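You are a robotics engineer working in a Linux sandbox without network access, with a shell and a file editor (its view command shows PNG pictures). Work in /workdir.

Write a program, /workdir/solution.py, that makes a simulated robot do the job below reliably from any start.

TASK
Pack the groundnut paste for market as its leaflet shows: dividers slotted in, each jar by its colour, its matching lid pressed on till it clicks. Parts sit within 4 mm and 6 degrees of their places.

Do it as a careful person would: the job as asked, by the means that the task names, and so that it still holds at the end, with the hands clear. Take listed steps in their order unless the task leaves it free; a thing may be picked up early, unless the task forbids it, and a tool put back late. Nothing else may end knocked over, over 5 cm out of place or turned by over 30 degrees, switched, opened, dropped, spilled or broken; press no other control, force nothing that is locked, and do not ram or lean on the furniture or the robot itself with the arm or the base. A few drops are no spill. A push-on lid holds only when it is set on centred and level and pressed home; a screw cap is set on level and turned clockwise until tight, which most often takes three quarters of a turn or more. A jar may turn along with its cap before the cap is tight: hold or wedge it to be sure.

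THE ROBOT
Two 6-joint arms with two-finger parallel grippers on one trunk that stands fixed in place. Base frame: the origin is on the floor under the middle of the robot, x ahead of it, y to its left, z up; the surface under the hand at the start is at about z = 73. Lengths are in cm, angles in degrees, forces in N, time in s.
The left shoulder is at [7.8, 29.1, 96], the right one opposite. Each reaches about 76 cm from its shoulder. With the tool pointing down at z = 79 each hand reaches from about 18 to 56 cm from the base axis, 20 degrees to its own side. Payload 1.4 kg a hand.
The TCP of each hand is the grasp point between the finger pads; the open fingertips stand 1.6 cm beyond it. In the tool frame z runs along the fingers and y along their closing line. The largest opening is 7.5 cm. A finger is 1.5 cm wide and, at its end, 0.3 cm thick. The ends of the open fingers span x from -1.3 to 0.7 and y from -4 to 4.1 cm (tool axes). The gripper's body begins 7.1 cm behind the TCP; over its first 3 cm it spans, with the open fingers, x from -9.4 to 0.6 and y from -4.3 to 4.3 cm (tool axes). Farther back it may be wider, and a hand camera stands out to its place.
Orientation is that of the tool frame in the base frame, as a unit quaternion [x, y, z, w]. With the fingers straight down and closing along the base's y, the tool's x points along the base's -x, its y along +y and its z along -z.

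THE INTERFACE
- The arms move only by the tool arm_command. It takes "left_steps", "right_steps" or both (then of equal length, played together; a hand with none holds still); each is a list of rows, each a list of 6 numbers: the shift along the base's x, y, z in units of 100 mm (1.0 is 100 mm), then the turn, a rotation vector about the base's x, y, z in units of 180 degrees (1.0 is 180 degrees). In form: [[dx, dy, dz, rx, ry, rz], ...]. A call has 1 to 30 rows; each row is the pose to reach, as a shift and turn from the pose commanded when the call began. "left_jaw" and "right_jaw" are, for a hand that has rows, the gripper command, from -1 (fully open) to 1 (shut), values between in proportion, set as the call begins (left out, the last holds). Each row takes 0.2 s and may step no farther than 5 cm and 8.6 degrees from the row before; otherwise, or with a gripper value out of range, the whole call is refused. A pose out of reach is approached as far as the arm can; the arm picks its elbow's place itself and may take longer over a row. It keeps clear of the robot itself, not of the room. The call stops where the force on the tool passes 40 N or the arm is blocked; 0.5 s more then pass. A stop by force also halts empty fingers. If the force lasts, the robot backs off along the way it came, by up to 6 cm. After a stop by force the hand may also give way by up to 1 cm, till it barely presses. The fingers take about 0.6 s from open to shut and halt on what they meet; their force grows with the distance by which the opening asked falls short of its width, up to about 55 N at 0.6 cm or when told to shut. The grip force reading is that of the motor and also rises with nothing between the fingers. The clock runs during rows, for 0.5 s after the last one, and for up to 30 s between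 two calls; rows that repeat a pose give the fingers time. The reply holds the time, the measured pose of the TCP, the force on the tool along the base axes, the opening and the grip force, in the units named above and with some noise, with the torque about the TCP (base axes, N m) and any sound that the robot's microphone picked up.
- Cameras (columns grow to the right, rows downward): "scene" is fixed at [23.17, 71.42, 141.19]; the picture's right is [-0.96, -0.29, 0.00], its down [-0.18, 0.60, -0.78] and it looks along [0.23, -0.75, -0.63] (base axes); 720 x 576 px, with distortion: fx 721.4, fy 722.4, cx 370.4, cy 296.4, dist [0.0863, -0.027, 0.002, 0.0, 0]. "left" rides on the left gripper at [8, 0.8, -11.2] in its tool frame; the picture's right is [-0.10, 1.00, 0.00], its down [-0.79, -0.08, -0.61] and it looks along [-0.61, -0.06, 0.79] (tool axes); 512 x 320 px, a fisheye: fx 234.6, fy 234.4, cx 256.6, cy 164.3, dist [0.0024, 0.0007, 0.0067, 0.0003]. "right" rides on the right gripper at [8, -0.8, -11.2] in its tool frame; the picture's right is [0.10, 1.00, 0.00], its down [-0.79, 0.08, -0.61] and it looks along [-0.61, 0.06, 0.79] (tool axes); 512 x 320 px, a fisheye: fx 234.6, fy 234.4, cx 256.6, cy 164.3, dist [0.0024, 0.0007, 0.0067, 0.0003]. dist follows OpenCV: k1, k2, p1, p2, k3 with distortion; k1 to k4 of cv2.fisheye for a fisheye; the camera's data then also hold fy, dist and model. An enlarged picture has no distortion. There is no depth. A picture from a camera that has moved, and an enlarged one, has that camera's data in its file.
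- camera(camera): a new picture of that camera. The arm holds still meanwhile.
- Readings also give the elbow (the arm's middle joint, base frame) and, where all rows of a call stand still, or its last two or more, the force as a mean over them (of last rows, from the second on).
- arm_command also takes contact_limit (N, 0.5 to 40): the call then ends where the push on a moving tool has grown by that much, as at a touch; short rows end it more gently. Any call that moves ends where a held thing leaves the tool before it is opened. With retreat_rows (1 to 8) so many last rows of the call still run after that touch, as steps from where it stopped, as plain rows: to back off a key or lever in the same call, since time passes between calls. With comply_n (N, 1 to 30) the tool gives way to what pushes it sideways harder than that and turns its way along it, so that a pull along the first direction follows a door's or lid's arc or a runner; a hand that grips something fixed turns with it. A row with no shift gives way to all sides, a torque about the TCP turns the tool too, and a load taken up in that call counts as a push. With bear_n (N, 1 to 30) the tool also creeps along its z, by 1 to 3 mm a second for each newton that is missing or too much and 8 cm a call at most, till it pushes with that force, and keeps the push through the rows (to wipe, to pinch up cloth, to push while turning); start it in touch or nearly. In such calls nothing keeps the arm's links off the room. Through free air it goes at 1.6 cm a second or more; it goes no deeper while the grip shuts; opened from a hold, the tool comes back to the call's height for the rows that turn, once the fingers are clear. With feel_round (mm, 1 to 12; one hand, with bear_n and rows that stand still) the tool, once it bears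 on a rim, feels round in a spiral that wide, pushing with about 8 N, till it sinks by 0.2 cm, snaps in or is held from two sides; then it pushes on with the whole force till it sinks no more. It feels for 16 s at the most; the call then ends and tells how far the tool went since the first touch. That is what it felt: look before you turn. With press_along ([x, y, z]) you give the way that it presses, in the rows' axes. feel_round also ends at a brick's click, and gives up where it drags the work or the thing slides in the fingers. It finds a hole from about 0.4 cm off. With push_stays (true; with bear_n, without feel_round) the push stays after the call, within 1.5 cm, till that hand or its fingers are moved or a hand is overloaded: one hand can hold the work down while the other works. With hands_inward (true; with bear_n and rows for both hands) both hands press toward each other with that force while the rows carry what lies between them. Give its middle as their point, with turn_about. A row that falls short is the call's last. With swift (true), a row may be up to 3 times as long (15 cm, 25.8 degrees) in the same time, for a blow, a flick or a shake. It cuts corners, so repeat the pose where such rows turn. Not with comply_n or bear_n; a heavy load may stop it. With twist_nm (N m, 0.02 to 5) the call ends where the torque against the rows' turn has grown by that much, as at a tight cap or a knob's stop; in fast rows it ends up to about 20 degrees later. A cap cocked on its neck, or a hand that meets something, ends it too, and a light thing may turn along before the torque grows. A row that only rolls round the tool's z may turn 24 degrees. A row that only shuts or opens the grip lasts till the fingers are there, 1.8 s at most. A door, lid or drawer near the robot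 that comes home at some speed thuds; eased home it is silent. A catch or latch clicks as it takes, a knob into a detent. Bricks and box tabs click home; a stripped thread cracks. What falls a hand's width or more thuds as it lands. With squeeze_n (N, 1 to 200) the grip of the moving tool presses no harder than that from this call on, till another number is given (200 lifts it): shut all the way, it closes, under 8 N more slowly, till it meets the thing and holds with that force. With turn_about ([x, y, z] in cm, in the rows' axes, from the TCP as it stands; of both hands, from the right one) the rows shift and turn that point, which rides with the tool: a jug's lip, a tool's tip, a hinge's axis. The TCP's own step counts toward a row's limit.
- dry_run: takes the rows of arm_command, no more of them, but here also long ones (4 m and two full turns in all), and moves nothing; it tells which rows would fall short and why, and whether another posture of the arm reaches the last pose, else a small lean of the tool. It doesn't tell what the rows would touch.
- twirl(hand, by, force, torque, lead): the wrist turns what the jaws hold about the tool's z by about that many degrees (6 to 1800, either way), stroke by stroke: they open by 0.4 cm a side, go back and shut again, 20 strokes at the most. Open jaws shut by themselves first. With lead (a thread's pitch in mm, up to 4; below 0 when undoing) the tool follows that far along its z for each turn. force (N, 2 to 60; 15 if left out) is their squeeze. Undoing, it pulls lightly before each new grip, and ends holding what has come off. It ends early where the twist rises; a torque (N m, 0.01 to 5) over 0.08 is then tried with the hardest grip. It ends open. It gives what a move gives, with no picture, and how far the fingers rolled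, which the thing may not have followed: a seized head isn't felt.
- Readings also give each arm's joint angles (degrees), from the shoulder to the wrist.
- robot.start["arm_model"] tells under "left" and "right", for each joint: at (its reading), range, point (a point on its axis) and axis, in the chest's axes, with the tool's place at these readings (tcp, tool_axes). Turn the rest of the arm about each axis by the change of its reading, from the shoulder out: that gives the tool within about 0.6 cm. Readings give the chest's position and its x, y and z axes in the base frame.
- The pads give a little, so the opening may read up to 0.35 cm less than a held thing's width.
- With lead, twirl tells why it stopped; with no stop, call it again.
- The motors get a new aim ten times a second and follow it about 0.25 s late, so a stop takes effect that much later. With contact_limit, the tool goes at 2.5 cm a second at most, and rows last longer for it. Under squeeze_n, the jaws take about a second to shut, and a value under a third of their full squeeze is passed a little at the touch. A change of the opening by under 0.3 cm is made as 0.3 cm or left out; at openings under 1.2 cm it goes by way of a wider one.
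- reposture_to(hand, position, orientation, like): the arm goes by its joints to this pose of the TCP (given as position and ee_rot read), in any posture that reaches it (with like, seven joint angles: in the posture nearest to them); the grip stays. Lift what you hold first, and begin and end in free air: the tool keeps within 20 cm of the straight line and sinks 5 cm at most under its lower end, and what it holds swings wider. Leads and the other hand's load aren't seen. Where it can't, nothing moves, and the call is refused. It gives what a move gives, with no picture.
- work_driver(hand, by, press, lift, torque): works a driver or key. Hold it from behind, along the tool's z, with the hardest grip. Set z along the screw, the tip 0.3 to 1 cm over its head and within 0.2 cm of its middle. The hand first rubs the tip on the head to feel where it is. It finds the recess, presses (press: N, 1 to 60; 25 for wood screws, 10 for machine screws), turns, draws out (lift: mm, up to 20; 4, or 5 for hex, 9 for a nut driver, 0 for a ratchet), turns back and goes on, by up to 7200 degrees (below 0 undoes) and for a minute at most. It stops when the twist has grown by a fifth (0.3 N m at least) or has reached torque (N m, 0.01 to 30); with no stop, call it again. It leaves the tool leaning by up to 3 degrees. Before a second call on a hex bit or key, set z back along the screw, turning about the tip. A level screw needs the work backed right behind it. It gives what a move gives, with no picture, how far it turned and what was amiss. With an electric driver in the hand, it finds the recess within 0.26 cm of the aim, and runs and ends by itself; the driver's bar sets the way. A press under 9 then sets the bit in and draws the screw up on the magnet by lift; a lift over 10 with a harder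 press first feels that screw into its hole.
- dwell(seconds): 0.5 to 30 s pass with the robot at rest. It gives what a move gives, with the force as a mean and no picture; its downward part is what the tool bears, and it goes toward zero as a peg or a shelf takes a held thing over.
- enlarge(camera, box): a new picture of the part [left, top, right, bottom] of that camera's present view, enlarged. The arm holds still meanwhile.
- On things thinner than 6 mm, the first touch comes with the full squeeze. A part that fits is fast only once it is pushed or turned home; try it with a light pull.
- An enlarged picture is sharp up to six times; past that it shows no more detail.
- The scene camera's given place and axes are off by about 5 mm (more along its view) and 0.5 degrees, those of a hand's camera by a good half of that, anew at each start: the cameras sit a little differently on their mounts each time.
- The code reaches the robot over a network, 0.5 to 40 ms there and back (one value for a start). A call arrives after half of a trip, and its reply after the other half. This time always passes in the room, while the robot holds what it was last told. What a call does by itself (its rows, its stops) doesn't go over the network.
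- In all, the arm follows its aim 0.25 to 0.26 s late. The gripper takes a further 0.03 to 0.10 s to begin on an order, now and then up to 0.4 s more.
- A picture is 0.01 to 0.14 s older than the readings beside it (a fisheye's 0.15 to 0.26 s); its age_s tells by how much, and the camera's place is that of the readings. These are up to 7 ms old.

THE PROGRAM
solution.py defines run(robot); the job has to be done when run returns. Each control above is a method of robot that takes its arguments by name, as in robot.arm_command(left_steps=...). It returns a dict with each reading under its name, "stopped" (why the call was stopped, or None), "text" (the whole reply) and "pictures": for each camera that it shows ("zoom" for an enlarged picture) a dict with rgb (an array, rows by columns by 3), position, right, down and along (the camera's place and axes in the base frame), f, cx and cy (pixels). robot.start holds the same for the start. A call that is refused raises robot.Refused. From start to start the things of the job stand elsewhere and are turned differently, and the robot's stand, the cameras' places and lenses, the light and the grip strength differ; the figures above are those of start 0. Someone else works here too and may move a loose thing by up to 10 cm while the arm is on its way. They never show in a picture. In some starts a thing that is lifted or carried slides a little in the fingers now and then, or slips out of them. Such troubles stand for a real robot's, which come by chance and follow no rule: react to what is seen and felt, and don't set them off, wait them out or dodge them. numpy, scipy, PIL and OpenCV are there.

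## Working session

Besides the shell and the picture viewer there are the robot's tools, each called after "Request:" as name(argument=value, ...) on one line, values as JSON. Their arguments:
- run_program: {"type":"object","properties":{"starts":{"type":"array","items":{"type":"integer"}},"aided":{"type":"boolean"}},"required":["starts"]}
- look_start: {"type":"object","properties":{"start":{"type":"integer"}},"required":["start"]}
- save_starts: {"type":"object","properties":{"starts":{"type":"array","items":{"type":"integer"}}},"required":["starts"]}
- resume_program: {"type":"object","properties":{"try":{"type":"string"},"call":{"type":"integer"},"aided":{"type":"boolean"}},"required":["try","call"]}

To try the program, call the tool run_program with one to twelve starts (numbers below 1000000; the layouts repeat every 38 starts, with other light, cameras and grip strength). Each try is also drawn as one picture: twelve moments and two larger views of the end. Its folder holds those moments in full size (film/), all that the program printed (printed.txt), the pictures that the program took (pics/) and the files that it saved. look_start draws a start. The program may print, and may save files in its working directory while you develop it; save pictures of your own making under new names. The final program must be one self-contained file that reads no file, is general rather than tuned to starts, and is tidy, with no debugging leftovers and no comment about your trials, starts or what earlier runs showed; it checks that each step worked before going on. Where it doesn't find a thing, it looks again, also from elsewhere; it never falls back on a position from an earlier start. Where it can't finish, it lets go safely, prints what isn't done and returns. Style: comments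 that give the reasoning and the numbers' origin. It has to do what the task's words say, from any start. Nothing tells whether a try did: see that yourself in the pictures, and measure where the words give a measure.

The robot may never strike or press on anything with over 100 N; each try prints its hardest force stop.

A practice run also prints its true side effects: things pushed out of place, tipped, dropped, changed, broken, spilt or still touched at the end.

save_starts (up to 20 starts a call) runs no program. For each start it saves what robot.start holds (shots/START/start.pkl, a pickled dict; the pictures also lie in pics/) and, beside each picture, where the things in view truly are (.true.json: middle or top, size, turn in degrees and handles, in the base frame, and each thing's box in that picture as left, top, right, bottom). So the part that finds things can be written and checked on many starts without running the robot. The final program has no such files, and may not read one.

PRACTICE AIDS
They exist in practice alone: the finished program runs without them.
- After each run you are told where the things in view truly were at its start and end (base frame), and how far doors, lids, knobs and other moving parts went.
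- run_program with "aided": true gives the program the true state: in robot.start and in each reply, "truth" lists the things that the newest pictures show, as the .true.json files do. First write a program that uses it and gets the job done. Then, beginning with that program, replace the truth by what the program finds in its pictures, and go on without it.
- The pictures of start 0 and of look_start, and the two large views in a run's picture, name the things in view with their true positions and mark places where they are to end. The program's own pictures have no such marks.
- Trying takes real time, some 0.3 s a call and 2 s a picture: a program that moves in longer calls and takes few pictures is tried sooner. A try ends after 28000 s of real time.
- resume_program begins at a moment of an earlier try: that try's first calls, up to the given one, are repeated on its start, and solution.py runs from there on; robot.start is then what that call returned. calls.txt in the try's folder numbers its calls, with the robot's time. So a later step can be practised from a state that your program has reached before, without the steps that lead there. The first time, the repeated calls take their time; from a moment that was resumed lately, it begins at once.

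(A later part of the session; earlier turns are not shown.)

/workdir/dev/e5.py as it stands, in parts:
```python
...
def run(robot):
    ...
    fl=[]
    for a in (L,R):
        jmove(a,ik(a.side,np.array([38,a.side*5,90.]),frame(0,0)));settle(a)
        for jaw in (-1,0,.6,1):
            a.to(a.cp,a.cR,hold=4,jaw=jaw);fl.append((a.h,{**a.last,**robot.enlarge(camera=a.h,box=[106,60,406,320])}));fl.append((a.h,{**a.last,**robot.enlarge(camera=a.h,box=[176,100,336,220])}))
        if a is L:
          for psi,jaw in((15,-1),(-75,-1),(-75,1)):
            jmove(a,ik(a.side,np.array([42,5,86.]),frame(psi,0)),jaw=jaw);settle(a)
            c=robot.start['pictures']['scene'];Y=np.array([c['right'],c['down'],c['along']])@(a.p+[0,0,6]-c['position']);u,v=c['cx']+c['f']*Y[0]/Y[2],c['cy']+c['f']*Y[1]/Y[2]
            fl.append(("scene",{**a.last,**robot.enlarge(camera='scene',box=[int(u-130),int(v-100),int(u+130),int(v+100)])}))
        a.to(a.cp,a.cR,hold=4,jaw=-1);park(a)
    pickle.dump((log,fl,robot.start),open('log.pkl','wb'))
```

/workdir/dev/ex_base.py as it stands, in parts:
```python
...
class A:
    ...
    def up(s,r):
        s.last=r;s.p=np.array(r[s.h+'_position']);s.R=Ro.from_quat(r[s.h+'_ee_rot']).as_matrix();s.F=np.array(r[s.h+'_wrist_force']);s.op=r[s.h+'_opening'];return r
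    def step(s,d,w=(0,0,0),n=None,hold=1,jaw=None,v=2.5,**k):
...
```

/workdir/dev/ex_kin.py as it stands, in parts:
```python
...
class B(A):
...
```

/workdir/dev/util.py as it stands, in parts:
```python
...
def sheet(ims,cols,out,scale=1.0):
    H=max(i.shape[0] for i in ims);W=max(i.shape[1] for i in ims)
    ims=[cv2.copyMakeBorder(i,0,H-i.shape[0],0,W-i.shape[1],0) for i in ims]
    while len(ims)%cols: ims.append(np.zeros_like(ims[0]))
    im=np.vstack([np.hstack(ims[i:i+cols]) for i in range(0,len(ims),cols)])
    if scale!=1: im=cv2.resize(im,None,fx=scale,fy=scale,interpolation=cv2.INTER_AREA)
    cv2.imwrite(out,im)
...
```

View /workdir/dev/v/a.png

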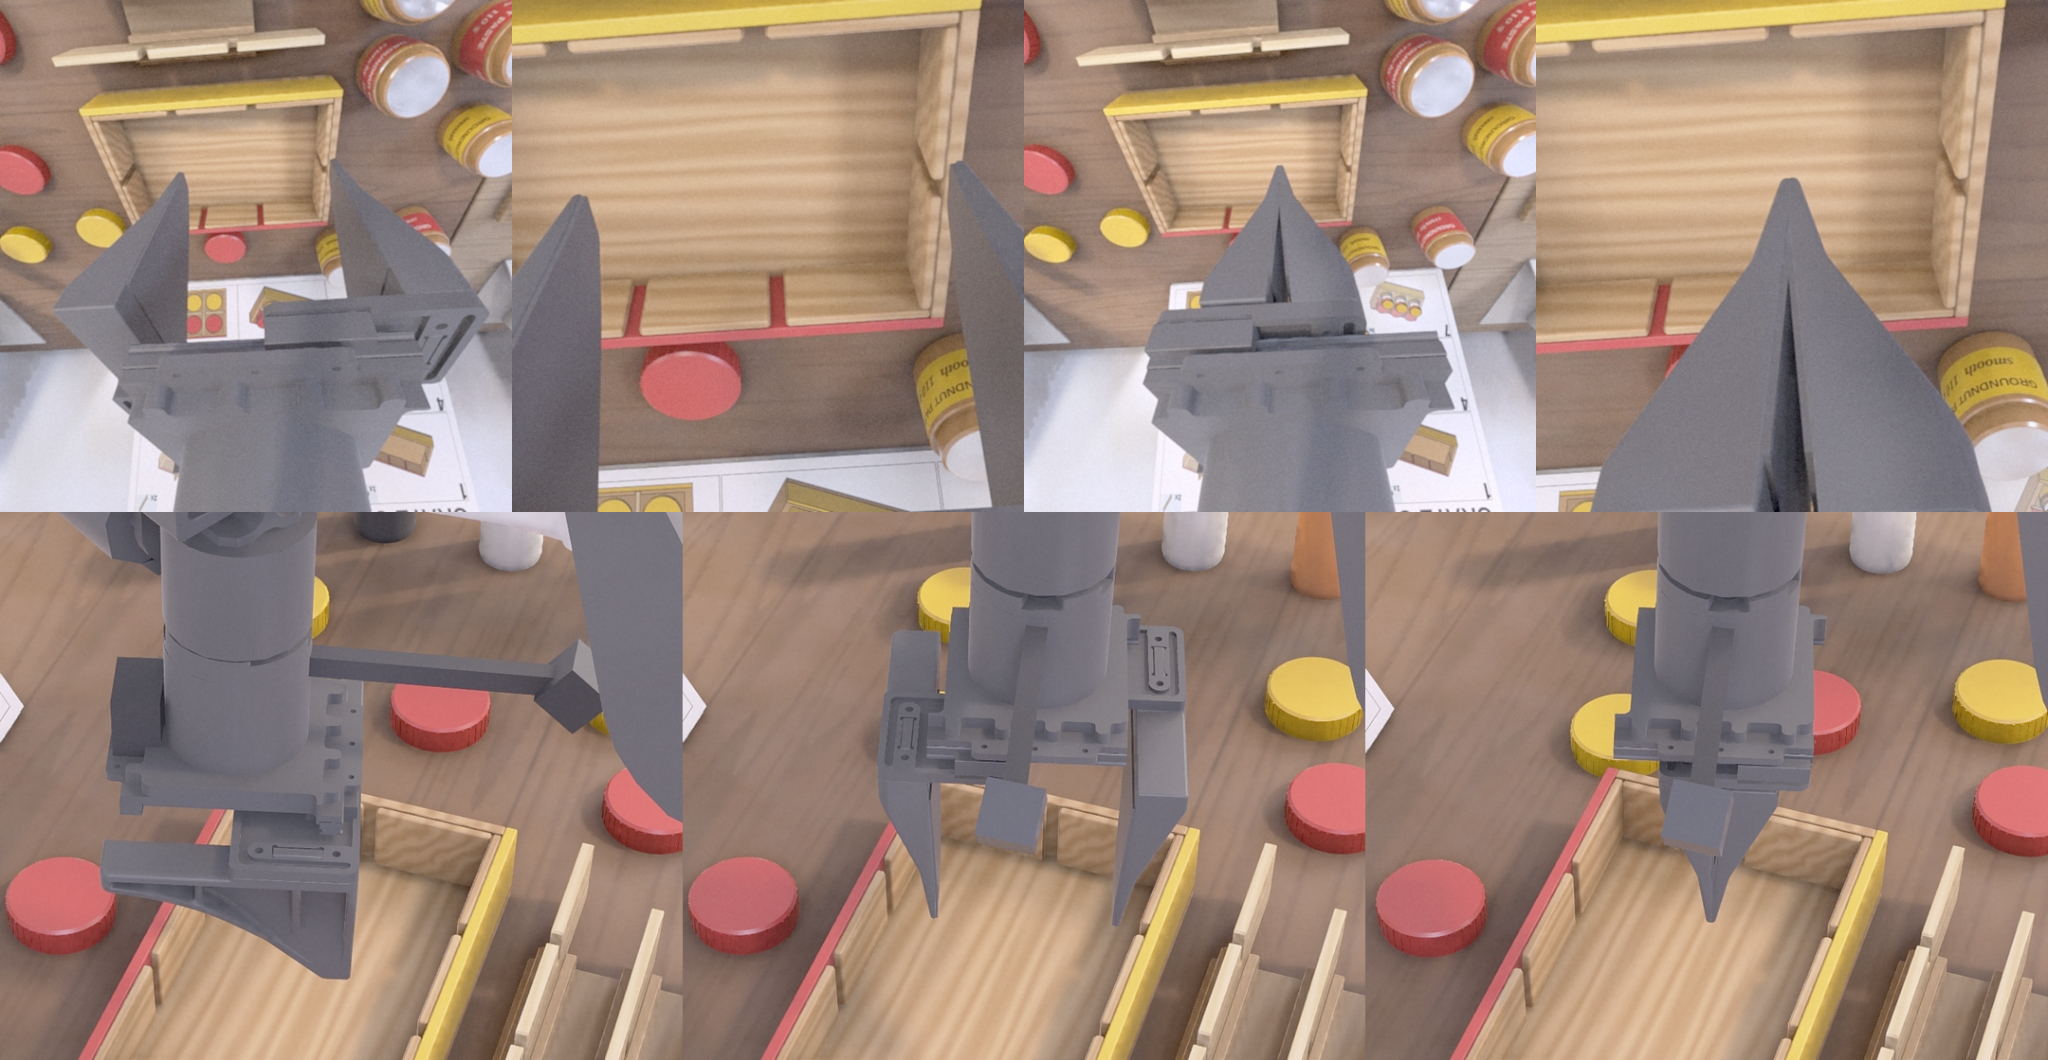

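```bash
mkdir -p /workdir/dev/src; cd /workdir/dev/src; cat > 00_head.py <<'E'
"""Pack a market crate of groundnut paste as its leaflet shows.

The order is the leaflet's: the long divider, the two short ones, the red jars
along the red wall, the yellow jars along the yellow wall, the red lids, the
yellow lids.

The slots leave 1 mm of play, while the hands truly lie up to 1 cm and 6 degrees
from their readings. So the scene camera only gives a rough map, and every grasp
and every setting down is steered by the hand's own camera, which sees the held
part and its place in one picture. Lengths are in cm and angles in degrees.
"""
import itertools

import cv2
import numpy as np
from scipy.spatial import ConvexHull
from scipy.spatial.transform import Rotation

E
cat > 10_geom.py <<'E'

# ---------------------------------------------------------------------------
# Rigid poses, as 4 x 4 matrices
# ---------------------------------------------------------------------------

UP = np.array([0.0, 0.0, 1.0])
norm = np.linalg.norm


def sin(angle):
    return np.sin(np.radians(angle))


def cos(angle):
    return np.cos(np.radians(angle))


def wrap(angle):
    return (angle + 180.0) % 360.0 - 180.0


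def bearing(v):
    return np.degrees(np.arctan2(v[1], v[0]))


def toward(angle):
    return np.array([cos(angle), sin(angle), 0.0])


def unit(v):
    return v / np.maximum(norm(v, axis=-1, keepdims=True), 1e-9)


def turn(axis, angle):
    """Rotation matrix about the x, y or z axis (0, 1 or 2)."""
    i, j = (axis + 1) % 3, (axis + 2) % 3
    R = np.eye(3)
    R[i, i] = R[j, j] = cos(angle)
    R[j, i] = sin(angle)
    R[i, j] = -R[j, i]
    return R


def rotation(vector):
    return Rotation.from_rotvec(vector, degrees=True).as_matrix()


def rotvec(R):
    return Rotation.from_matrix(R).as_rotvec(degrees=True)


def pose(p=(0, 0, 0), R=np.eye(3)):
    T = np.eye(4)
    T[:3, :3], T[:3, 3] = R, p
    return T


def flat(x, y, z, yaw=0.0):
    return pose((x, y, z), turn(2, yaw))


def inv(T):
    return pose(-T[:3, :3].T @ T[:3, 3], T[:3, :3].T)


def apply(T, points):
    return np.asarray(points, float) @ T[:3, :3].T + T[:3, 3]


def shifted(T, shift):
    return pose(shift) @ T


def raised(T, height):
    return shifted(T, UP * height)


def yaw_of(T):
    return bearing(T[:3, 0])


def tilt_of(T):
    return np.degrees(np.arccos(np.clip(T[2, 2], -1, 1)))


def twist(v, pivot):
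    """The motion that turns by v[:3] about the pivot and shifts by v[3:]."""
    R = rotation(v[:3])
    return pose(pivot + v[3:] - R @ pivot, R)


def between(A, B, t):
    R = rotation(t * rotvec(B[:3, :3] @ A[:3, :3].T)) @ A[:3, :3]
    return pose(A[:3, 3] + t * (B[:3, 3] - A[:3, 3]), R)


def gap(A, B):
    """Distance and angle between two poses."""
    return norm(B[:3, 3] - A[:3, 3]), norm(rotvec(B[:3, :3] @ A[:3, :3].T))


def righting(axis):
    """The smallest rotation that sets this axis upright."""
    about = np.cross(axis, UP)
    return rotation(unit(about) * np.degrees(np.arctan2(norm(about), axis[2])))


# ---------------------------------------------------------------------------
# Solids: each can be hit by rays and can list points along its edges
# ---------------------------------------------------------------------------

EDGE_STEP = 0.45


class Block:
    """A convex solid with flat faces, whose edges are rounded by `bevel`."""

    def __init__(self, corners, stuff, bevel=0.0):
        self.corners = np.array(corners, float)
        self.stuff = self.top = stuff
        self.bevel = bevel
        self.planes = np.unique(ConvexHull(self.corners).equations.round(6), axis=0)
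        on = abs(self.corners @ self.planes[:, :3].T + self.planes[:, 3]) < 1e-4
        rows = []
        for a, b in itertools.combinations(range(len(self.corners)), 2):
            faces = self.planes[on[a] & on[b], :3]
            if len(faces) == 2 and faces[0] @ faces[1] < 0.9:
                span = self.corners[b] - self.corners[a]
                n = max(1, round(norm(span) / EDGE_STEP))
                rows += [(self.corners[a] + span * (i + 0.5) / n, unit(span), *faces) for i in range(n)]
        self._edges = np.array(rows).transpose(1, 0, 2)

    def edges(self, eye):
        """Points, tangents and the normals of the two faces that meet there."""
        return self._edges

    def hit(self, eye, rays):
        """Distance along each ray to the solid (inf for a miss), and the normal there."""
        slope = rays @ self.planes[:, :3].T
        slope[abs(slope) < 1e-9] = 1e-9
        t = -(self.planes[:, :3] @ eye + self.planes[:, 3]) / slope
        entries = np.where(slope < 0, t, -np.inf)
        enter, leave = entries.max(1), np.where(slope > 0, t, np.inf).min(1)
        return np.where((enter < leave) & (enter > 0), enter, np.inf), self.planes[entries.argmax(1), :3]

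    def distance(self, points):
        return (points @ self.planes[:, :3].T + self.planes[:, 3]).max(1)


def box(xs, ys, zs, stuff, bevel=0.0):
    return Block(list(itertools.product(xs, ys, zs)), stuff, bevel)


class Drum:
    """An upright cylinder round the z axis."""

    def __init__(self, radius, zs, stuff, top=None, bevel=0.0):
        self.radius, self.zs, self.stuff, self.top, self.bevel = radius, zs, stuff, top or stuff, bevel
        self.corners = np.array(list(itertools.product((-radius, radius), (-radius, radius), zs)))

    def edges(self, eye):
        around = np.array([toward(a) for a in np.arange(0, 360, 9)])
        rows = [(self.radius * n + z * UP, np.cross(UP, n), n, sign * UP)
                for z, sign in zip(self.zs, (-1, 1)) for n in around]
        if norm(eye[:2]) > self.radius:
            half = np.degrees(np.arccos(self.radius / norm(eye[:2])))
            count = round((self.zs[1] - self.zs[0]) / EDGE_STEP)
            for n in (toward(bearing(eye) + half), toward(bearing(eye) - half)):
                for i in range(count):
                    z = self.zs[0] + (self.zs[1] - self.zs[0]) * (i + 0.5) / count
                    rows.append((self.radius * n + z * UP, UP, n, n))
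        return np.array(rows).transpose(1, 0, 2)

    def hit(self, eye, rays):
        a = np.maximum((rays[:, :2] ** 2).sum(1), 1e-12)
        b = rays[:, :2] @ eye[:2]
        square = b * b - a * (eye[:2] @ eye[:2] - self.radius ** 2)
        root = np.sqrt(np.maximum(square, 0))
        climb = np.where(abs(rays[:, 2]) < 1e-9, 1e-9, rays[:, 2])
        caps = (np.array(self.zs)[:, None] - eye[2]) / climb
        side, cap = (-b - root) / a, caps.min(0)
        enter, leave = np.maximum(side, cap), np.minimum((-b + root) / a, caps.max(0))
        normal = np.where((cap > side)[:, None], -np.sign(climb)[:, None] * UP,
                          unit((eye + rays * side[:, None]) * [1, 1, 0]))
        return np.where((square > 0) & (enter < leave) & (enter > 0), enter, np.inf), normal

    def distance(self, points):
        return np.maximum(norm(points[:, :2], axis=1) - self.radius,
                          np.maximum(self.zs[0] - points[:, 2], points[:, 2] - self.zs[1]))

E
cat > 20_shapes.py <<'E'

# ---------------------------------------------------------------------------
# The things of the job. Their sizes were measured in enlarged pictures.
# ---------------------------------------------------------------------------

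TABLE = 73.0
# The crate: x runs along it, y toward its red wall, z up from the table.
CRATE_X, CRATE_Y, RIM = 10.7, 7.4, 4.6
WALL, LINER, FLOOR, SLOT = 0.6, 0.45, 1.0, 0.8
CROSS_X = 3.35          # the short dividers' slots lie this far from the middle
CELL_X, CELL_Y = 6.65, 3.33
# Dividers: x runs along them, z up from their lower edge.
LONG, SHORT, BOARD, BOARD_H = 20.0, 13.4, 0.6, 3.6
RACK_PITCH, RACK_FLOOR = 4.2, 0.8
JAR_R, JAR_H, NECK_R, SHOULDER = 2.7, 6.2, 2.35, 4.9
LID_R, LID_H = 2.75, 1.6

# Each stuff's colour as log(R/G) and log(G/B): these hardly change with the
# light, and only the difference between two stuffs is ever used.
STUFFS = {
    "table": (0.28, 0.10), "wood": (0.30, 0.35), "pale": (0.20, 0.30), "red": (1.15, -0.15),
    "yellow": (0.25, 1.45), "paste": (0.48, 0.75), "foil": (0.0, -0.15), "dark": (0.0, -0.15),
    "hidden": (0.0, 0.0),
}
STUFF_ID = {name: i for i, name in enumerate(STUFFS)}
CHROMA = np.array(list(STUFFS.values()))


def crate_shape():
    x, y, zs = CRATE_X - WALL, CRATE_Y - WALL, (FLOOR, RIM)
    parts = [box((-CRATE_X, CRATE_X), (-CRATE_Y, CRATE_Y), (0, FLOOR), "wood", 0.05)]
    for s, paint in ((1, "red"), (-1, "yellow")):
        parts.append(box((-CRATE_X, CRATE_X), (s * y, s * CRATE_Y), zs, paint, 0.05))
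        parts.append(box((s * x, s * CRATE_X), (-y, y), zs, "wood", 0.05))
        for xs in ((-x, -CROSS_X - SLOT / 2), (-CROSS_X + SLOT / 2, CROSS_X - SLOT / 2), (CROSS_X + SLOT / 2, x)):
            parts.append(box(xs, (s * (y - LINER), s * y), zs, "wood", 0.1))
        for ys in ((LINER - y, -SLOT / 2), (SLOT / 2, y - LINER)):
            parts.append(box((s * (x - LINER), s * x), ys, zs, "wood", 0.1))
    return parts


def divider_shape(length):
    """The long one is notched twice from above, a short one once from below."""
    ys, half, end = (-BOARD / 2, BOARD / 2), BOARD_H / 2, length / 2
    notches, whole, cut = ((-CROSS_X, CROSS_X), (0, half), (half, BOARD_H)) if length == LONG else \
        ((0,), (half, BOARD_H), (0, half))
    stops = [-end] + [x + s * SLOT / 2 for x in notches for s in (-1, 1)] + [end]
    return [box((-end, end), ys, whole, "pale")] + [box(xs, ys, cut, "pale") for xs in zip(stops[::2], stops[1::2])]


def jar_shape(colour):
    return [Drum(JAR_R, (0, 1.0), "paste", bevel=0.1), Drum(JAR_R, (1.0, 4.1), colour),
            Drum(JAR_R, (4.1, SHOULDER), "paste", bevel=0.2), Drum(NECK_R, (SHOULDER, JAR_H - 0.01), "paste", bevel=0.05),
            Drum(2.2, (JAR_H - 0.1, JAR_H), "paste", "foil")]


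def lid_shape(colour):
    return [Drum(LID_R, (0, LID_H), colour, bevel=0.1)]

E
cat > 30_vision.py <<'E'

# ---------------------------------------------------------------------------
# Fitting solids to pictures
# ---------------------------------------------------------------------------

class View:
    """A picture with its camera's pose (x right, y down, z along)."""

    def __init__(self, picture):
        axes = np.array([picture["right"], picture["down"], picture["along"]], float).T
        self.T = pose(picture["position"], Rotation.from_matrix(axes).as_matrix())
        self.f = np.array([picture["f"], picture.get("fy", picture["f"])], float)
        self.centre = np.array([picture["cx"], picture["cy"]], float)
        self.dist, self.model = picture.get("dist"), picture.get("model")
        self.rgb = cv2.GaussianBlur(np.asarray(picture["rgb"], np.float32), (0, 0), 0.7)
        self.size = np.array(self.rgb.shape[1::-1])

    def project(self, points):
        """Pixels of points of the base frame; those behind the camera land far outside."""
        Y = apply(inv(self.T), points)
        xy = Y[..., :2] / np.maximum(Y[..., 2:], 0.05)
        r2 = np.minimum((xy ** 2).sum(-1, keepdims=True), 400)
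        if self.model == "fisheye":
            angle = np.arctan(np.sqrt(r2))
            xy = unit(xy) * angle * (1 + sum(k * angle ** (2 * i + 2) for i, k in enumerate(self.dist)))
        elif self.dist is not None:
            k1, k2, p1, p2, k3 = self.dist
            r2, x, y = np.minimum(r2, 1), xy[..., :1], xy[..., 1:]
            xy = xy * (1 + k1 * r2 + k2 * r2 ** 2 + k3 * r2 ** 3) + np.concatenate(
                [2 * p1 * x * y + p2 * (r2 + 2 * x * x), p1 * (r2 + 2 * y * y) + 2 * p2 * x * y], -1)
        return np.where(Y[..., 2:] > 0.5, xy * self.f + self.centre, -1e4)

    def inside(self, pixels, margin=0):
        return ((pixels >= margin) & (pixels <= self.size - 1 - margin)).all(-1)


def sample(image, pixels):
    """The image's values at an array of pixels (any shape, x and y last)."""
    flat_pixels = pixels.reshape(-1, 2).astype(np.float32)
    # cv2.remap takes maps of under 32767 rows and columns, so they are folded.
    padded = np.zeros((-(-len(flat_pixels) // 1024) * 1024, 2), np.float32)
    padded[:len(flat_pixels)] = flat_pixels
    values = cv2.remap(image, padded.reshape(-1, 1024, 2), None, cv2.INTER_LINEAR, borderMode=cv2.BORDER_REPLICATE)
    return values.reshape(len(padded), -1)[:len(flat_pixels)].reshape(pixels.shape[:-1] + image.shape[2:])


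def features(rgb):
    """Log brightness and the two log colour ratios; the 8 calms the grain of dark pixels."""
    r, g, b = np.moveaxis(np.log(rgb + 8.0), -1, 0)
    return np.stack([(r + g) / 2, r - g, g - b], -1)


def cast(scene, eye, rays):
    """What each ray meets first in a scene of (pose, solids): distance, stuff, normal, index of the body."""
    far = np.full(len(rays), np.inf)
    stuff, normal, body = np.zeros(len(rays), int), np.tile(UP, (len(rays), 1)), np.full(len(rays), -1)
    for index, (T, solids) in enumerate(scene):
        local_eye, local_rays = apply(inv(T), eye), rays @ T[:3, :3]
        for solid in solids:
            t, n = solid.hit(local_eye, local_rays)
            nearer = t < far
            if nearer.any():
                far[nearer], normal[nearer], body[nearer] = t[nearer], n[nearer] @ T[:3, :3].T, index
                stuff[nearer] = np.where(n[nearer, 2] > 0.9, STUFF_ID[solid.top], STUFF_ID[solid.stuff])
    return far, stuff, normal, body


class Outline:
    """The edges of some bodies that a view should show, and the change of colour across each."""

    def __init__(self, view, bodies, others):
        eye = view.T[:3, 3]
        points, tangents = [], []
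        for T, solids in bodies:
            local_eye = apply(inv(T), eye)
            for solid in solids:
                X, t, n1, n2 = solid.edges(local_eye)
                sight = unit(X - local_eye)
                front1, front2 = (n1 * sight).sum(1) < 1e-3, (n2 * sight).sum(1) < 1e-3
                # A rounded edge shows where the line of sight grazes it or, seen
                # from the front, in the middle of its rounding.
                out = unit(np.cross(sight, t))
                out *= np.sign((out * (n1 + n2)).sum(1))[:, None]
                out = np.where((front1 & front2)[:, None], unit(n1 + n2), out)
                sharp = ((n1 * n2).sum(1) < 0.5)[:, None]
                X = X + solid.bevel * (out - n1 - n2) * sharp
                points.append(apply(T, X[front1 | front2]))
                tangents.append(t[front1 | front2] @ T[:3, :3].T)
        X, t = np.vstack(points), np.vstack(tangents)
        keep = view.inside(view.project(X), 4)
        X, t = X[keep], t[keep]
        # Coinciding edges of touching solids count once.
        keep = np.unique(np.round(np.c_[X / 0.12, abs(t) * 2]), axis=0, return_index=True)[1]
        X, t = X[keep], t[keep]
        depth = norm(X - eye, axis=1)
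        across = np.cross(unit(X - eye), t)
        slant = norm(across, axis=1)
        aside = unit(across) * np.maximum(0.09, 1.5 * depth / view.f[0])[:, None]
        scene = list(bodies) + list(others)
        (far_a, stuff_a, normal_a, body_a), (far_b, stuff_b, normal_b, body_b) = (
            cast(scene, eye, unit(X + s * aside - eye)) for s in (-1, 1))
        own = ((body_a >= 0) & (body_a < len(bodies))) | ((body_b >= 0) & (body_b < len(bodies)))
        with np.errstate(invalid="ignore"):
            differs = (stuff_a != stuff_b) | ((normal_a * normal_b).sum(1) < 0.6) | (abs(far_a - far_b) > 1.5)
        keep = (own & differs & (np.minimum(far_a, far_b) > depth - 0.45) & (slant > 0.2)
                & (stuff_a != STUFF_ID["hidden"]) & (stuff_b != STUFF_ID["hidden"]))
        self.view, self.points, self.tangents, self.aside = view, X[keep], t[keep], aside[keep]
        self.step = CHROMA[stuff_b[keep]] - CHROMA[stuff_a[keep]]
        self.coloured = norm(self.step, axis=1) > 0.4
        # Bare wood is brighter than the table and the fingers; elsewhere the sign is unknown.
        light = [np.isin(s[keep], (STUFF_ID["pale"], STUFF_ID["wood"])) for s in (stuff_a, stuff_b)]
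        pale_top = [(s[keep] == STUFF_ID["pale"]) & (n[keep, 2] > 0.8) for s, n in ((stuff_a, normal_a), (stuff_b, normal_b))]
        dark = [s[keep] == STUFF_ID["dark"] for s in (stuff_a, stuff_b)]
        self.sign = np.sign(pale_top[1] * 1.0 - pale_top[0] + (light[1] & dark[0]) - (light[0] & dark[1]))

    def linearise(self, motion, pivot):
        """Pixels, edge normals, edge lengths and the pixels' change with a further twist."""
        X = apply(motion, self.points)
        pixels = self.view.project(X)
        along = self.view.project(X + self.tangents @ motion[:3, :3].T * 0.05) - pixels
        normals = unit(along[:, ::-1] * [-1, 1])
        normals *= np.sign(((self.view.project(X + self.aside) - pixels) * normals).sum(1))[:, None]
        change = np.stack([(self.view.project(apply(twist(e * 0.01, pivot), X)) - pixels) / 0.01 for e in np.eye(6)], -1)
        return pixels, normals, norm(along, axis=1) * EDGE_STEP / 0.05, change

    def match(self, jump):
        """How well a jump of features (..., edges, 3) suits each edge, from 0 to 1."""
        size = np.maximum((self.step ** 2).sum(1), 1e-6)
        by_colour = np.clip((jump[..., 1:] * self.step).sum(-1) / size / 0.5, 0, 1)
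        contrast = np.where(self.sign == 0, norm(jump, axis=-1), jump[..., 0] * self.sign)
        return np.where(self.coloured, by_colour, np.clip(contrast / 0.3, 0, 1) * np.where(self.sign == 0, 0.4, 0.7))

    def peaks(self, pixels, normals, lengths, reach):
        """The four best steps of colour across each edge within reach: offsets (px) and weights."""
        offsets = np.arange(-reach - 3, reach + 4)
        along = normals[:, ::-1] * [-1, 1] * np.minimum(lengths, 14)[:, None]
        grid = (pixels[:, None, None] + offsets[:, None, None] * normals[:, None, None]
                + np.linspace(-0.4, 0.4, 5)[:, None] * along[:, None, None])
        profile = sample(self.view.rgb, grid).mean(2)
        slope = norm(profile[:, 2:] - profile[:, :-2], axis=-1)[:, 1:-1]
        before, here, after = slope[:, :-2], slope[:, 1:-1], slope[:, 2:]
        tone = features(profile)
        weight = self.match((tone[:, 5:-1] - tone[:, 1:-5]).transpose(1, 0, 2)).T
        weight = weight * ((here >= before) & (here > after)) * self.view.inside(grid[:, 3:-3, 2], 2)
        exact = offsets[3:-3] + np.clip(0.5 * (after - before) / np.maximum(2 * here - before - after, 1e-6), -0.5, 0.5)
        best = np.argsort(-weight, 1)[:, :4]
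        return np.take_along_axis(exact, best, 1), np.take_along_axis(weight, best, 1)


class Fit:
    """Finds the common motion of some bodies that lays their edges on those in the views.

    The motion is a twist about the pivot. `spread` (6 x k) holds its independent
    standard deviations as columns, so a fit can be tied to a plane or an axis.
    `others` are bodies that stay put and only hide things or lie behind them.
    """

    def __init__(self, views, bodies, others, pivot, spread, search=True):
        self.views, self.bodies, self.others, self.pivot, self.spread = views, bodies, others, pivot, spread
        self.z = np.zeros(spread.shape[1])
        self.cov = np.eye(len(self.z))
        self.score, self.count = 0.0, 0
        if search:
            self._search()
        for reach in (7, 4):
            self._refine(reach)

    @property
    def motion(self):
        return twist(self.spread @ self.z, self.pivot)

    def doubt(self, point):
        """Standard deviations of the fitted place of a point along the base's axes."""
        lever = np.c_[np.cross(np.eye(3), point - self.pivot).T * np.pi / 180, np.eye(3)] @ self.spread
        return np.sqrt(np.diag(lever @ self.cov @ lever.T))

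    def _outlines(self):
        moved = [(self.motion @ T, solids) for T, solids in self.bodies]
        return [o for o in (Outline(view, moved, self.others) for view in self.views) if len(o.points)]

    def _linearise(self, outline):
        pixels, normals, lengths, change = outline.linearise(np.eye(4), self.pivot + (self.spread @ self.z)[3:])
        return pixels, normals, lengths, change @ self.spread

    def _search(self):
        """Cross-entropy search: draw motions, keep the best, and look at ever finer detail."""
        rng = np.random.default_rng(0)
        root = np.eye(len(self.z)) * 1.3
        tones = {id(view): features(view.rgb) for view in self.views}
        for stage in range(9):
            if stage % 3 == 0:
                start = self.z
                found = [(o, *self._linearise(o)) for o in self._outlines()]
            if not found:
                return
            draws = self.z + rng.standard_normal((400, len(self.z))) @ root.T
            draws[0] = self.z
            total, edges = np.zeros(len(draws)), 0
            for outline, pixels, normals, _, change in found:
                scatter = np.median(norm(np.einsum("ni,nij->nj", normals, change) @ root, axis=1))
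                width = float(np.clip(scatter * 0.35, 1.5, 7))
                tone = cv2.GaussianBlur(tones[id(outline.view)], (0, 0), width * 0.6)
                at = pixels + (change @ (draws - start).T).transpose(2, 0, 1)
                jump = sample(tone, at + width * normals) - sample(tone, at - width * normals)
                total += (outline.match(jump) * outline.view.inside(at)).sum(1)
                edges += len(pixels)
            total = total / edges - 0.002 * (draws ** 2).sum(1)
            best = draws[np.argsort(-total)[:30]]
            self.z = best[:12].mean(0)
            root = np.linalg.cholesky(0.8 * np.atleast_2d(np.cov(best.T)) + 0.2 * root @ root.T)

    def _refine(self, reach):
        """Least squares on the nearest suitable steps of colour, with a window that narrows."""
        rows, offsets, weights, ideal = [], [], [], []
        for outline in self._outlines():
            pixels, normals, lengths, change = self._linearise(outline)
            offset, weight = outline.peaks(pixels, normals, lengths, reach)
            rows.append(np.einsum("ni,nij->nj", normals, change))
            offsets.append(offset)
            weights.append(weight)
            ideal.append(np.where(outline.coloured, 1.0, np.where(outline.sign == 0, 0.4, 0.7)))
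        if not rows:
            self.score, self.count = 0.0, 0
            return
        J, offset, weight, ideal = np.vstack(rows), np.vstack(offsets), np.vstack(weights), np.concatenate(ideal)
        step = np.zeros(len(self.z))
        for window in np.geomspace(reach / 2, 0.9, 8):
            miss = offset - (J @ step)[:, None]
            share = weight * np.exp(-0.5 * (miss / window) ** 2)
            trust = share.max(1) * share.sum(1) / (share.sum(1) + 0.05) / max(window, 1.2) ** 2
            target = (share * offset).sum(1) / np.maximum(share.sum(1), 1e-9)
            info = J.T @ (J * trust[:, None]) + np.eye(len(self.z))
            step = np.linalg.solve(info, J.T @ (trust * target) - self.z)
        self.z, self.cov = self.z + step, np.linalg.inv(info)
        found = (weight * (abs(offset - (J @ step)[:, None]) < 1.6)).max(1)
        self.score, self.count = found.sum() / ideal.sum(), int((found > 0.2).sum())


def spread(turns, shifts):
    """Independent deviations about and along the base's axes, as columns; zeros are left out."""
    columns = np.diag(np.r_[np.broadcast_to(turns, 3), np.broadcast_to(shifts, 3)].astype(float))
    return columns[:, columns.any(0)]

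E
cd ..; cat > lib.py <<'E'
import glob,os,sys
from util import *
for _f in sorted(glob.glob('/workdir/dev/src/*.py')): exec(compile(open(_f).read(),_f,'exec'),globals())
np.set_printoptions(precision=2,suppress=True,linewidth=170)
def overlay(view,bodies,others=(),k=1.0,im=None,col=None):
    if im is None:
        im=np.clip(view.rgb[:,:,::-1],0,255).astype('uint8').copy()
        if k!=1: im=cv2.resize(im,None,fx=k,fy=k,interpolation=cv2.INTER_CUBIC)
    o=Outline(view,bodies,others)
    if len(o.points):
        px,n,l,_=o.linearise(np.eye(4),np.zeros(3))
        for p,nn,ll,c in zip(px,n,l,o.coloured):
            t=np.array([-nn[1],nn[0]])*min(ll*.2,3);a=((p-t+.5)*k-.5)*16;b=((p+t+.5)*k-.5)*16
            cv2.line(im,tuple(a.astype(int)),tuple(b.astype(int)),col or((0,255,0) if c else (255,255,0)),1,16,4)
    return im
def tool_of(r,h): return pose(r[h+'_position'],Rotation.from_quat(r[h+'_ee_rot']).as_matrix())
def true_pose(t): return flat(t['centre'][0],t['centre'][1],t['foot_top_z'][0],t['yaw'])
E
cat > geo2.py <<'E'
from lib import *
# finger outline on the plane x=0.6 of the tool, with the nominal camera mount
ims=[]
for s in (34,28):
  log,fl,st=pickle.load(open(glob.glob(f'../runs/*start{s}/log.pkl')[0],'rb'))
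  for h,r in fl:
    if h=='scene' or r['pictures']['zoom']['f']>400 or r[h+'_opening'] not in(7.5,):continue
    v=View(r['pictures']['zoom']);T=tool_of(r,h);print(h,(inv(T)@v.T)[:3].round(3).tolist())
    k=36;A,B=np.meshgrid(np.arange(-7.5,7.5,1/k),np.arange(2.5,-8.5,-1/k))
    im=sample(v.rgb,v.project(apply(T,np.stack([A*0+.6,A,B],-1))))[:,:,::-1];im=(255*(im/255)**.6).astype('uint8').copy()
    for y in range(-7,8):
        cv2.putText(im,str(y),(int((y+7.5)*k),12),0,.4,(0,255,0))
        for z in range(-8,3): cv2.circle(im,(int((y+7.5)*k),int((2.5-z)*k)),1,(0,255,0),-1);cv2.putText(im,str(z),(0,int((2.5-z)*k)),0,.4,(0,255,0))
    ims.append(im)
log,fl,st=pickle.load(open(glob.glob(f'../runs/*start34/log.pkl')[0],'rb'))
h,r=fl[8];v=View(r['pictures']['zoom']);T=tool_of(r,'left')
for y in (4.5,0):
    k=20;A,B=np.meshgrid(np.arange(-14,13,1/k),np.arange(-17,3,1/k))
    im=sample(v.rgb,v.project(apply(T,np.stack([A,A*0+y,B],-1))))[:,:,::-1];im=(255*(im/255)**.6).astype('uint8').copy()
    for x in range(-14,13,2):
        cv2.putText(im,str(x),(int((x+14)*k),12),0,.4,(0,255,0))
        for z in range(-16,3,2): cv2.circle(im,(int((x+14)*k),int((z+17)*k)),1,(0,255,0),-1);cv2.putText(im,str(z),(0,int((z+17)*k)),0,.4,(0,255,0))
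    ims.append(im)
sheet(ims,3,'v/a.png')
E
python3 geo2.py
```

```text
left [[-0.097, -0.787, -0.61, 7.932], [0.995, -0.077, -0.059, 0.879], [-0.0, -0.612, 0.791, -11.233]]
right [[0.097, -0.787, -0.61, 8.101], [0.995, 0.076, 0.06, -0.706], [-0.0, -0.613, 0.79, -11.204]]
left [[-0.099, -0.787, -0.61, 8.091], [0.995, -0.079, -0.06, 0.801], [-0.001, -0.612, 0.791, -11.221]]
right [[0.098, -0.786, -0.61, 8.021], [0.995, 0.076, 0.061, -0.871], [-0.002, -0.613, 0.79, -11.181]]
```

View /workdir/dev/v/a.png

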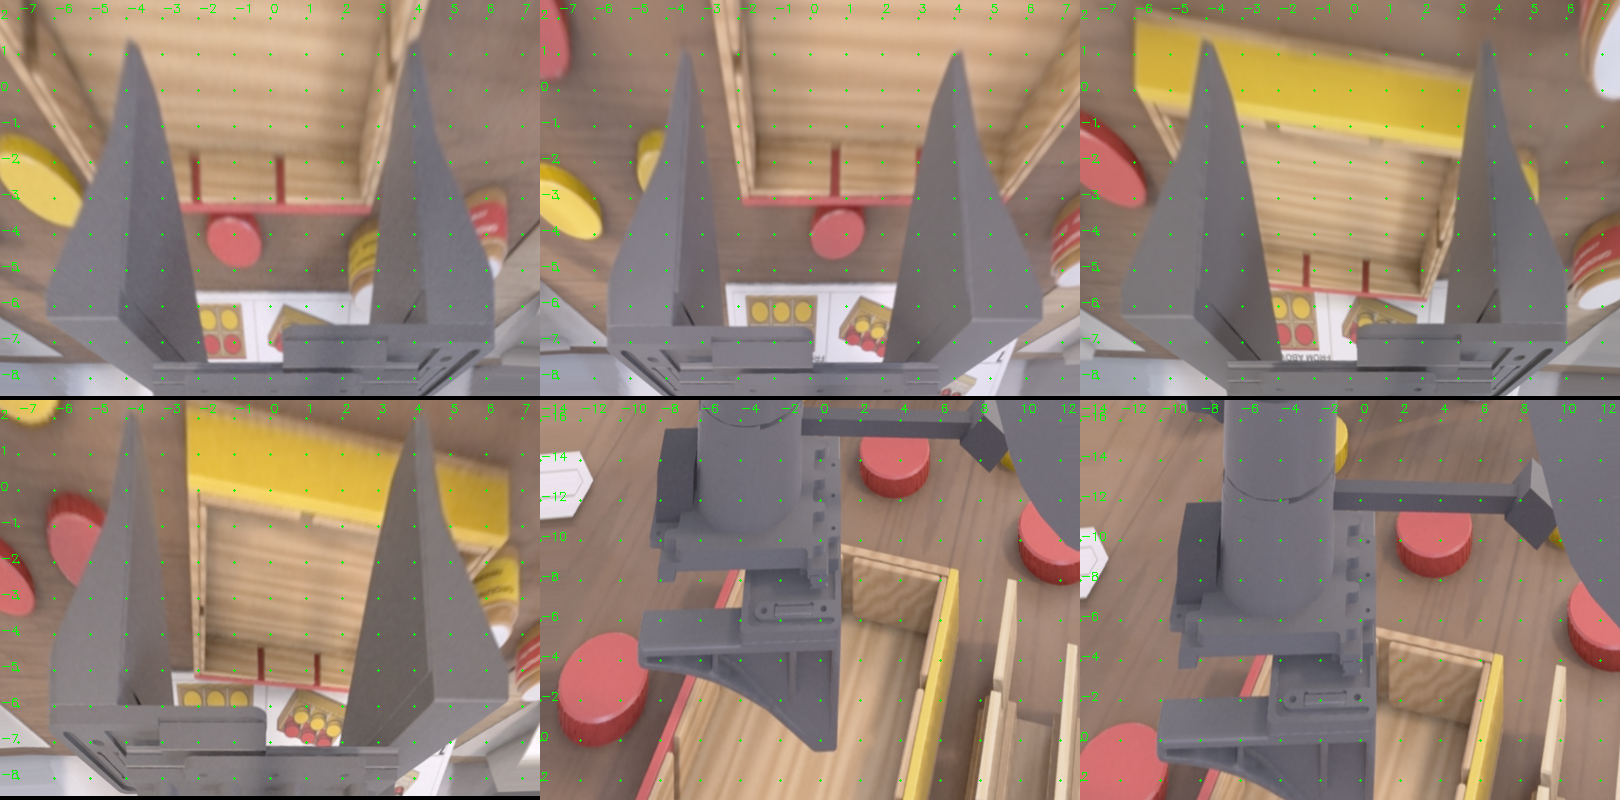

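```bash
cd /workdir/dev; cat >> src/20_shapes.py <<'E'

CRATE = crate_shape()


def finger_shape(side, stuff, grow=0.0):
    """A finger in tool axes with its pad on the plane y = 0, as a tip and a root.

    Each level gives z, the far end of the finger along x, and its thickness.
    """
    levels = [(1.55, -0.4, 0.25), (-1.3, -3.1, 0.8), (-5.3, -8.0, 2.4), (-6.4, -9.2, 2.4)]
    rings = [[(x, side * y, z + (grow if z > 0 else 0)) for x in (0.65 + grow, back - grow) for y in (-grow, thick + grow)]
             for z, back, thick in levels]
    return [Block(rings[0] + rings[1], stuff), Block(rings[1] + rings[2] + rings[3], stuff)]


FINGERS = {side: finger_shape(side, "dark") for side in (-1, 1)}
FINGER_MASKS = {side: finger_shape(side, "hidden", 0.15) for side in (-1, 1)}
PALM_MASK = [box((-9.4, 0.9), (-6.4, 6.4), (-25, -6.0), "hidden")]


def hand_mask(tool, opening):
    """The bodies by which a hand hides things from its own camera."""
    return [(tool, PALM_MASK)] + [(tool @ pose((0, s * opening / 2, 0)), FINGER_MASKS[s]) for s in (-1, 1)]

E
cat > t1.py <<'E'
from lib import *
import time
out=[];ims=[]
for s in (34,28):
  log,fl,st=pickle.load(open(glob.glob(f'../runs/*start{s}/log.pkl')[0],'rb'))
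  mount={h:inv(tool_of(st,h))@View(st['pictures'][h]).T for h in('left','right')}
  for i,(h,k,r) in enumerate(log):
    v=View(r['pictures']['zoom']);tool=v.T@inv(mount[h])
    C=true_pose([t for t in r['truth'] if 'crate' in t['name']][0])
    t0=time.time()
    f=Fit([v],[(C,CRATE)],hand_mask(tool,7.5),tool[:3,3],spread(3,.8))
    E=inv(f.motion)
    out.append((s,h,k,r[h+'_joint angles'],tool,E@tool,f.score,C))
    if i%8==1: print(s,h,k,'%.2f'%f.score,f.count,f.spread@f.z,f.doubt(C[:3,3]),'%.2fs'%(time.time()-t0))
    if i%22==1 or f.score<.5: ims.append(overlay(v,[(f.motion@C,CRATE)],hand_mask(tool,7.5)))
print(np.sort([o[6] for o in out])[[0,1,2,5,10,40,100]])
pickle.dump(out,open('fits.pkl','wb'));sheet(ims[:8],4,'v/a.png')
E
python3 t1.py
```

```text
34 left 1 0.77 431 [-0.8   0.83 -2.95  0.26  0.08  0.15] [0.02 0.02 0.03] 0.27s
34 left 1 0.85 582 [ 0.18  1.5  -2.74 -0.21 -0.08  0.32] [0.03 0.01 0.03] 0.29s
34 left 1 0.74 415 [-1.04 -0.03 -3.26  0.22 -0.11  0.1 ] [0.01 0.02 0.01] 0.24s
34 left 1 0.85 500 [ 1.1   1.24 -2.82 -0.02  0.08  0.01] [0.02 0.01 0.02] 0.27s
34 left 1 0.72 514 [ 0.8   0.58 -3.02 -0.09  0.11  0.03] [0.03 0.01 0.02] 0.31s
34 left 1 0.76 515 [ 1.53  2.1  -2.38 -0.25  0.04  0.1 ] [0.03 0.01 0.02] 0.26s
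34 right 1 0.81 583 [ 0.57  1.66 -0.27  0.29 -0.05  0.28] [0.01 0.01 0.01] 0.33s
34 right 1 0.83 461 [ 0.95  2.08 -0.23 -0.31  0.14  0.2 ] [0.01 0.02 0.02] 0.26s
34 right 1 0.82 467 [ 0.38  2.06 -0.65  0.32  0.06  0.23] [0.02 0.01 0.02] 0.27s
34 right 1 0.83 450 [ 0.61  1.83 -0.38  0.29  0.03  0.12] [0.03 0.01 0.03] 0.25s
34 right 1 0.77 522 [ 0.12  1.58 -0.64  0.24  0.15  0.16] [0.02 0.01 0.02] 0.30s
28 left 1 0.88 601 [ 1.64 -0.05 -1.46  0.22 -0.09  0.14] [0.03 0.01 0.02] 0.27s
28 left 1 0.87 388 [ 1.23  0.   -1.8  -0.07 -0.31  0.23] [0.03 0.03 0.05] 0.21s
28 left 1 0.78 516 [ 1.36 -0.33 -1.2   0.15 -0.16  0.25] [0.04 0.02 0.02] 0.28s
28 left 1 0.68 465 [ 1.59  0.58 -1.01  0.33 -0.04  0.21] [0.04 0.02 0.03] 0.27s
28 left 1 0.73 417 [ 1.29 -0.34 -1.45  0.14 -0.13  0.18] [0.05 0.02 0.03] 0.23s
28 left 1 0.85 593 [ 1.56 -0.14 -1.08  0.16 -0.17  0.16] [0.02 0.01 0.02] 0.28s
28 right 1 0.87 381 [-1.51  2.92 -3.68 -0.31 -0.57 -0.04] [0.03 0.04 0.06] 0.21s
28 right 1 0.82 416 [-0.36  0.6  -4.12 -0.   -0.01 -0.2 ] [0.05 0.02 0.04] 0.23s
28 right 1 0.87 522 [-1.13  1.14 -3.98 -0.39 -0.63 -0.15] [0.02 0.02 0.03] 0.26s
28 right 1 0.84 485 [-0.88  2.95 -3.76 -0.42 -0.53 -0.5 ] [0.02 0.03 0.03] 0.29s
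28 right 1 0.81 306 [-1.52  2.83 -3.83 -0.35 -0.57 -0.04] [0.03 0.04 0.06] 0.18s
[0.65 0.68 0.68 0.72 0.73 0.79 0.84]
```

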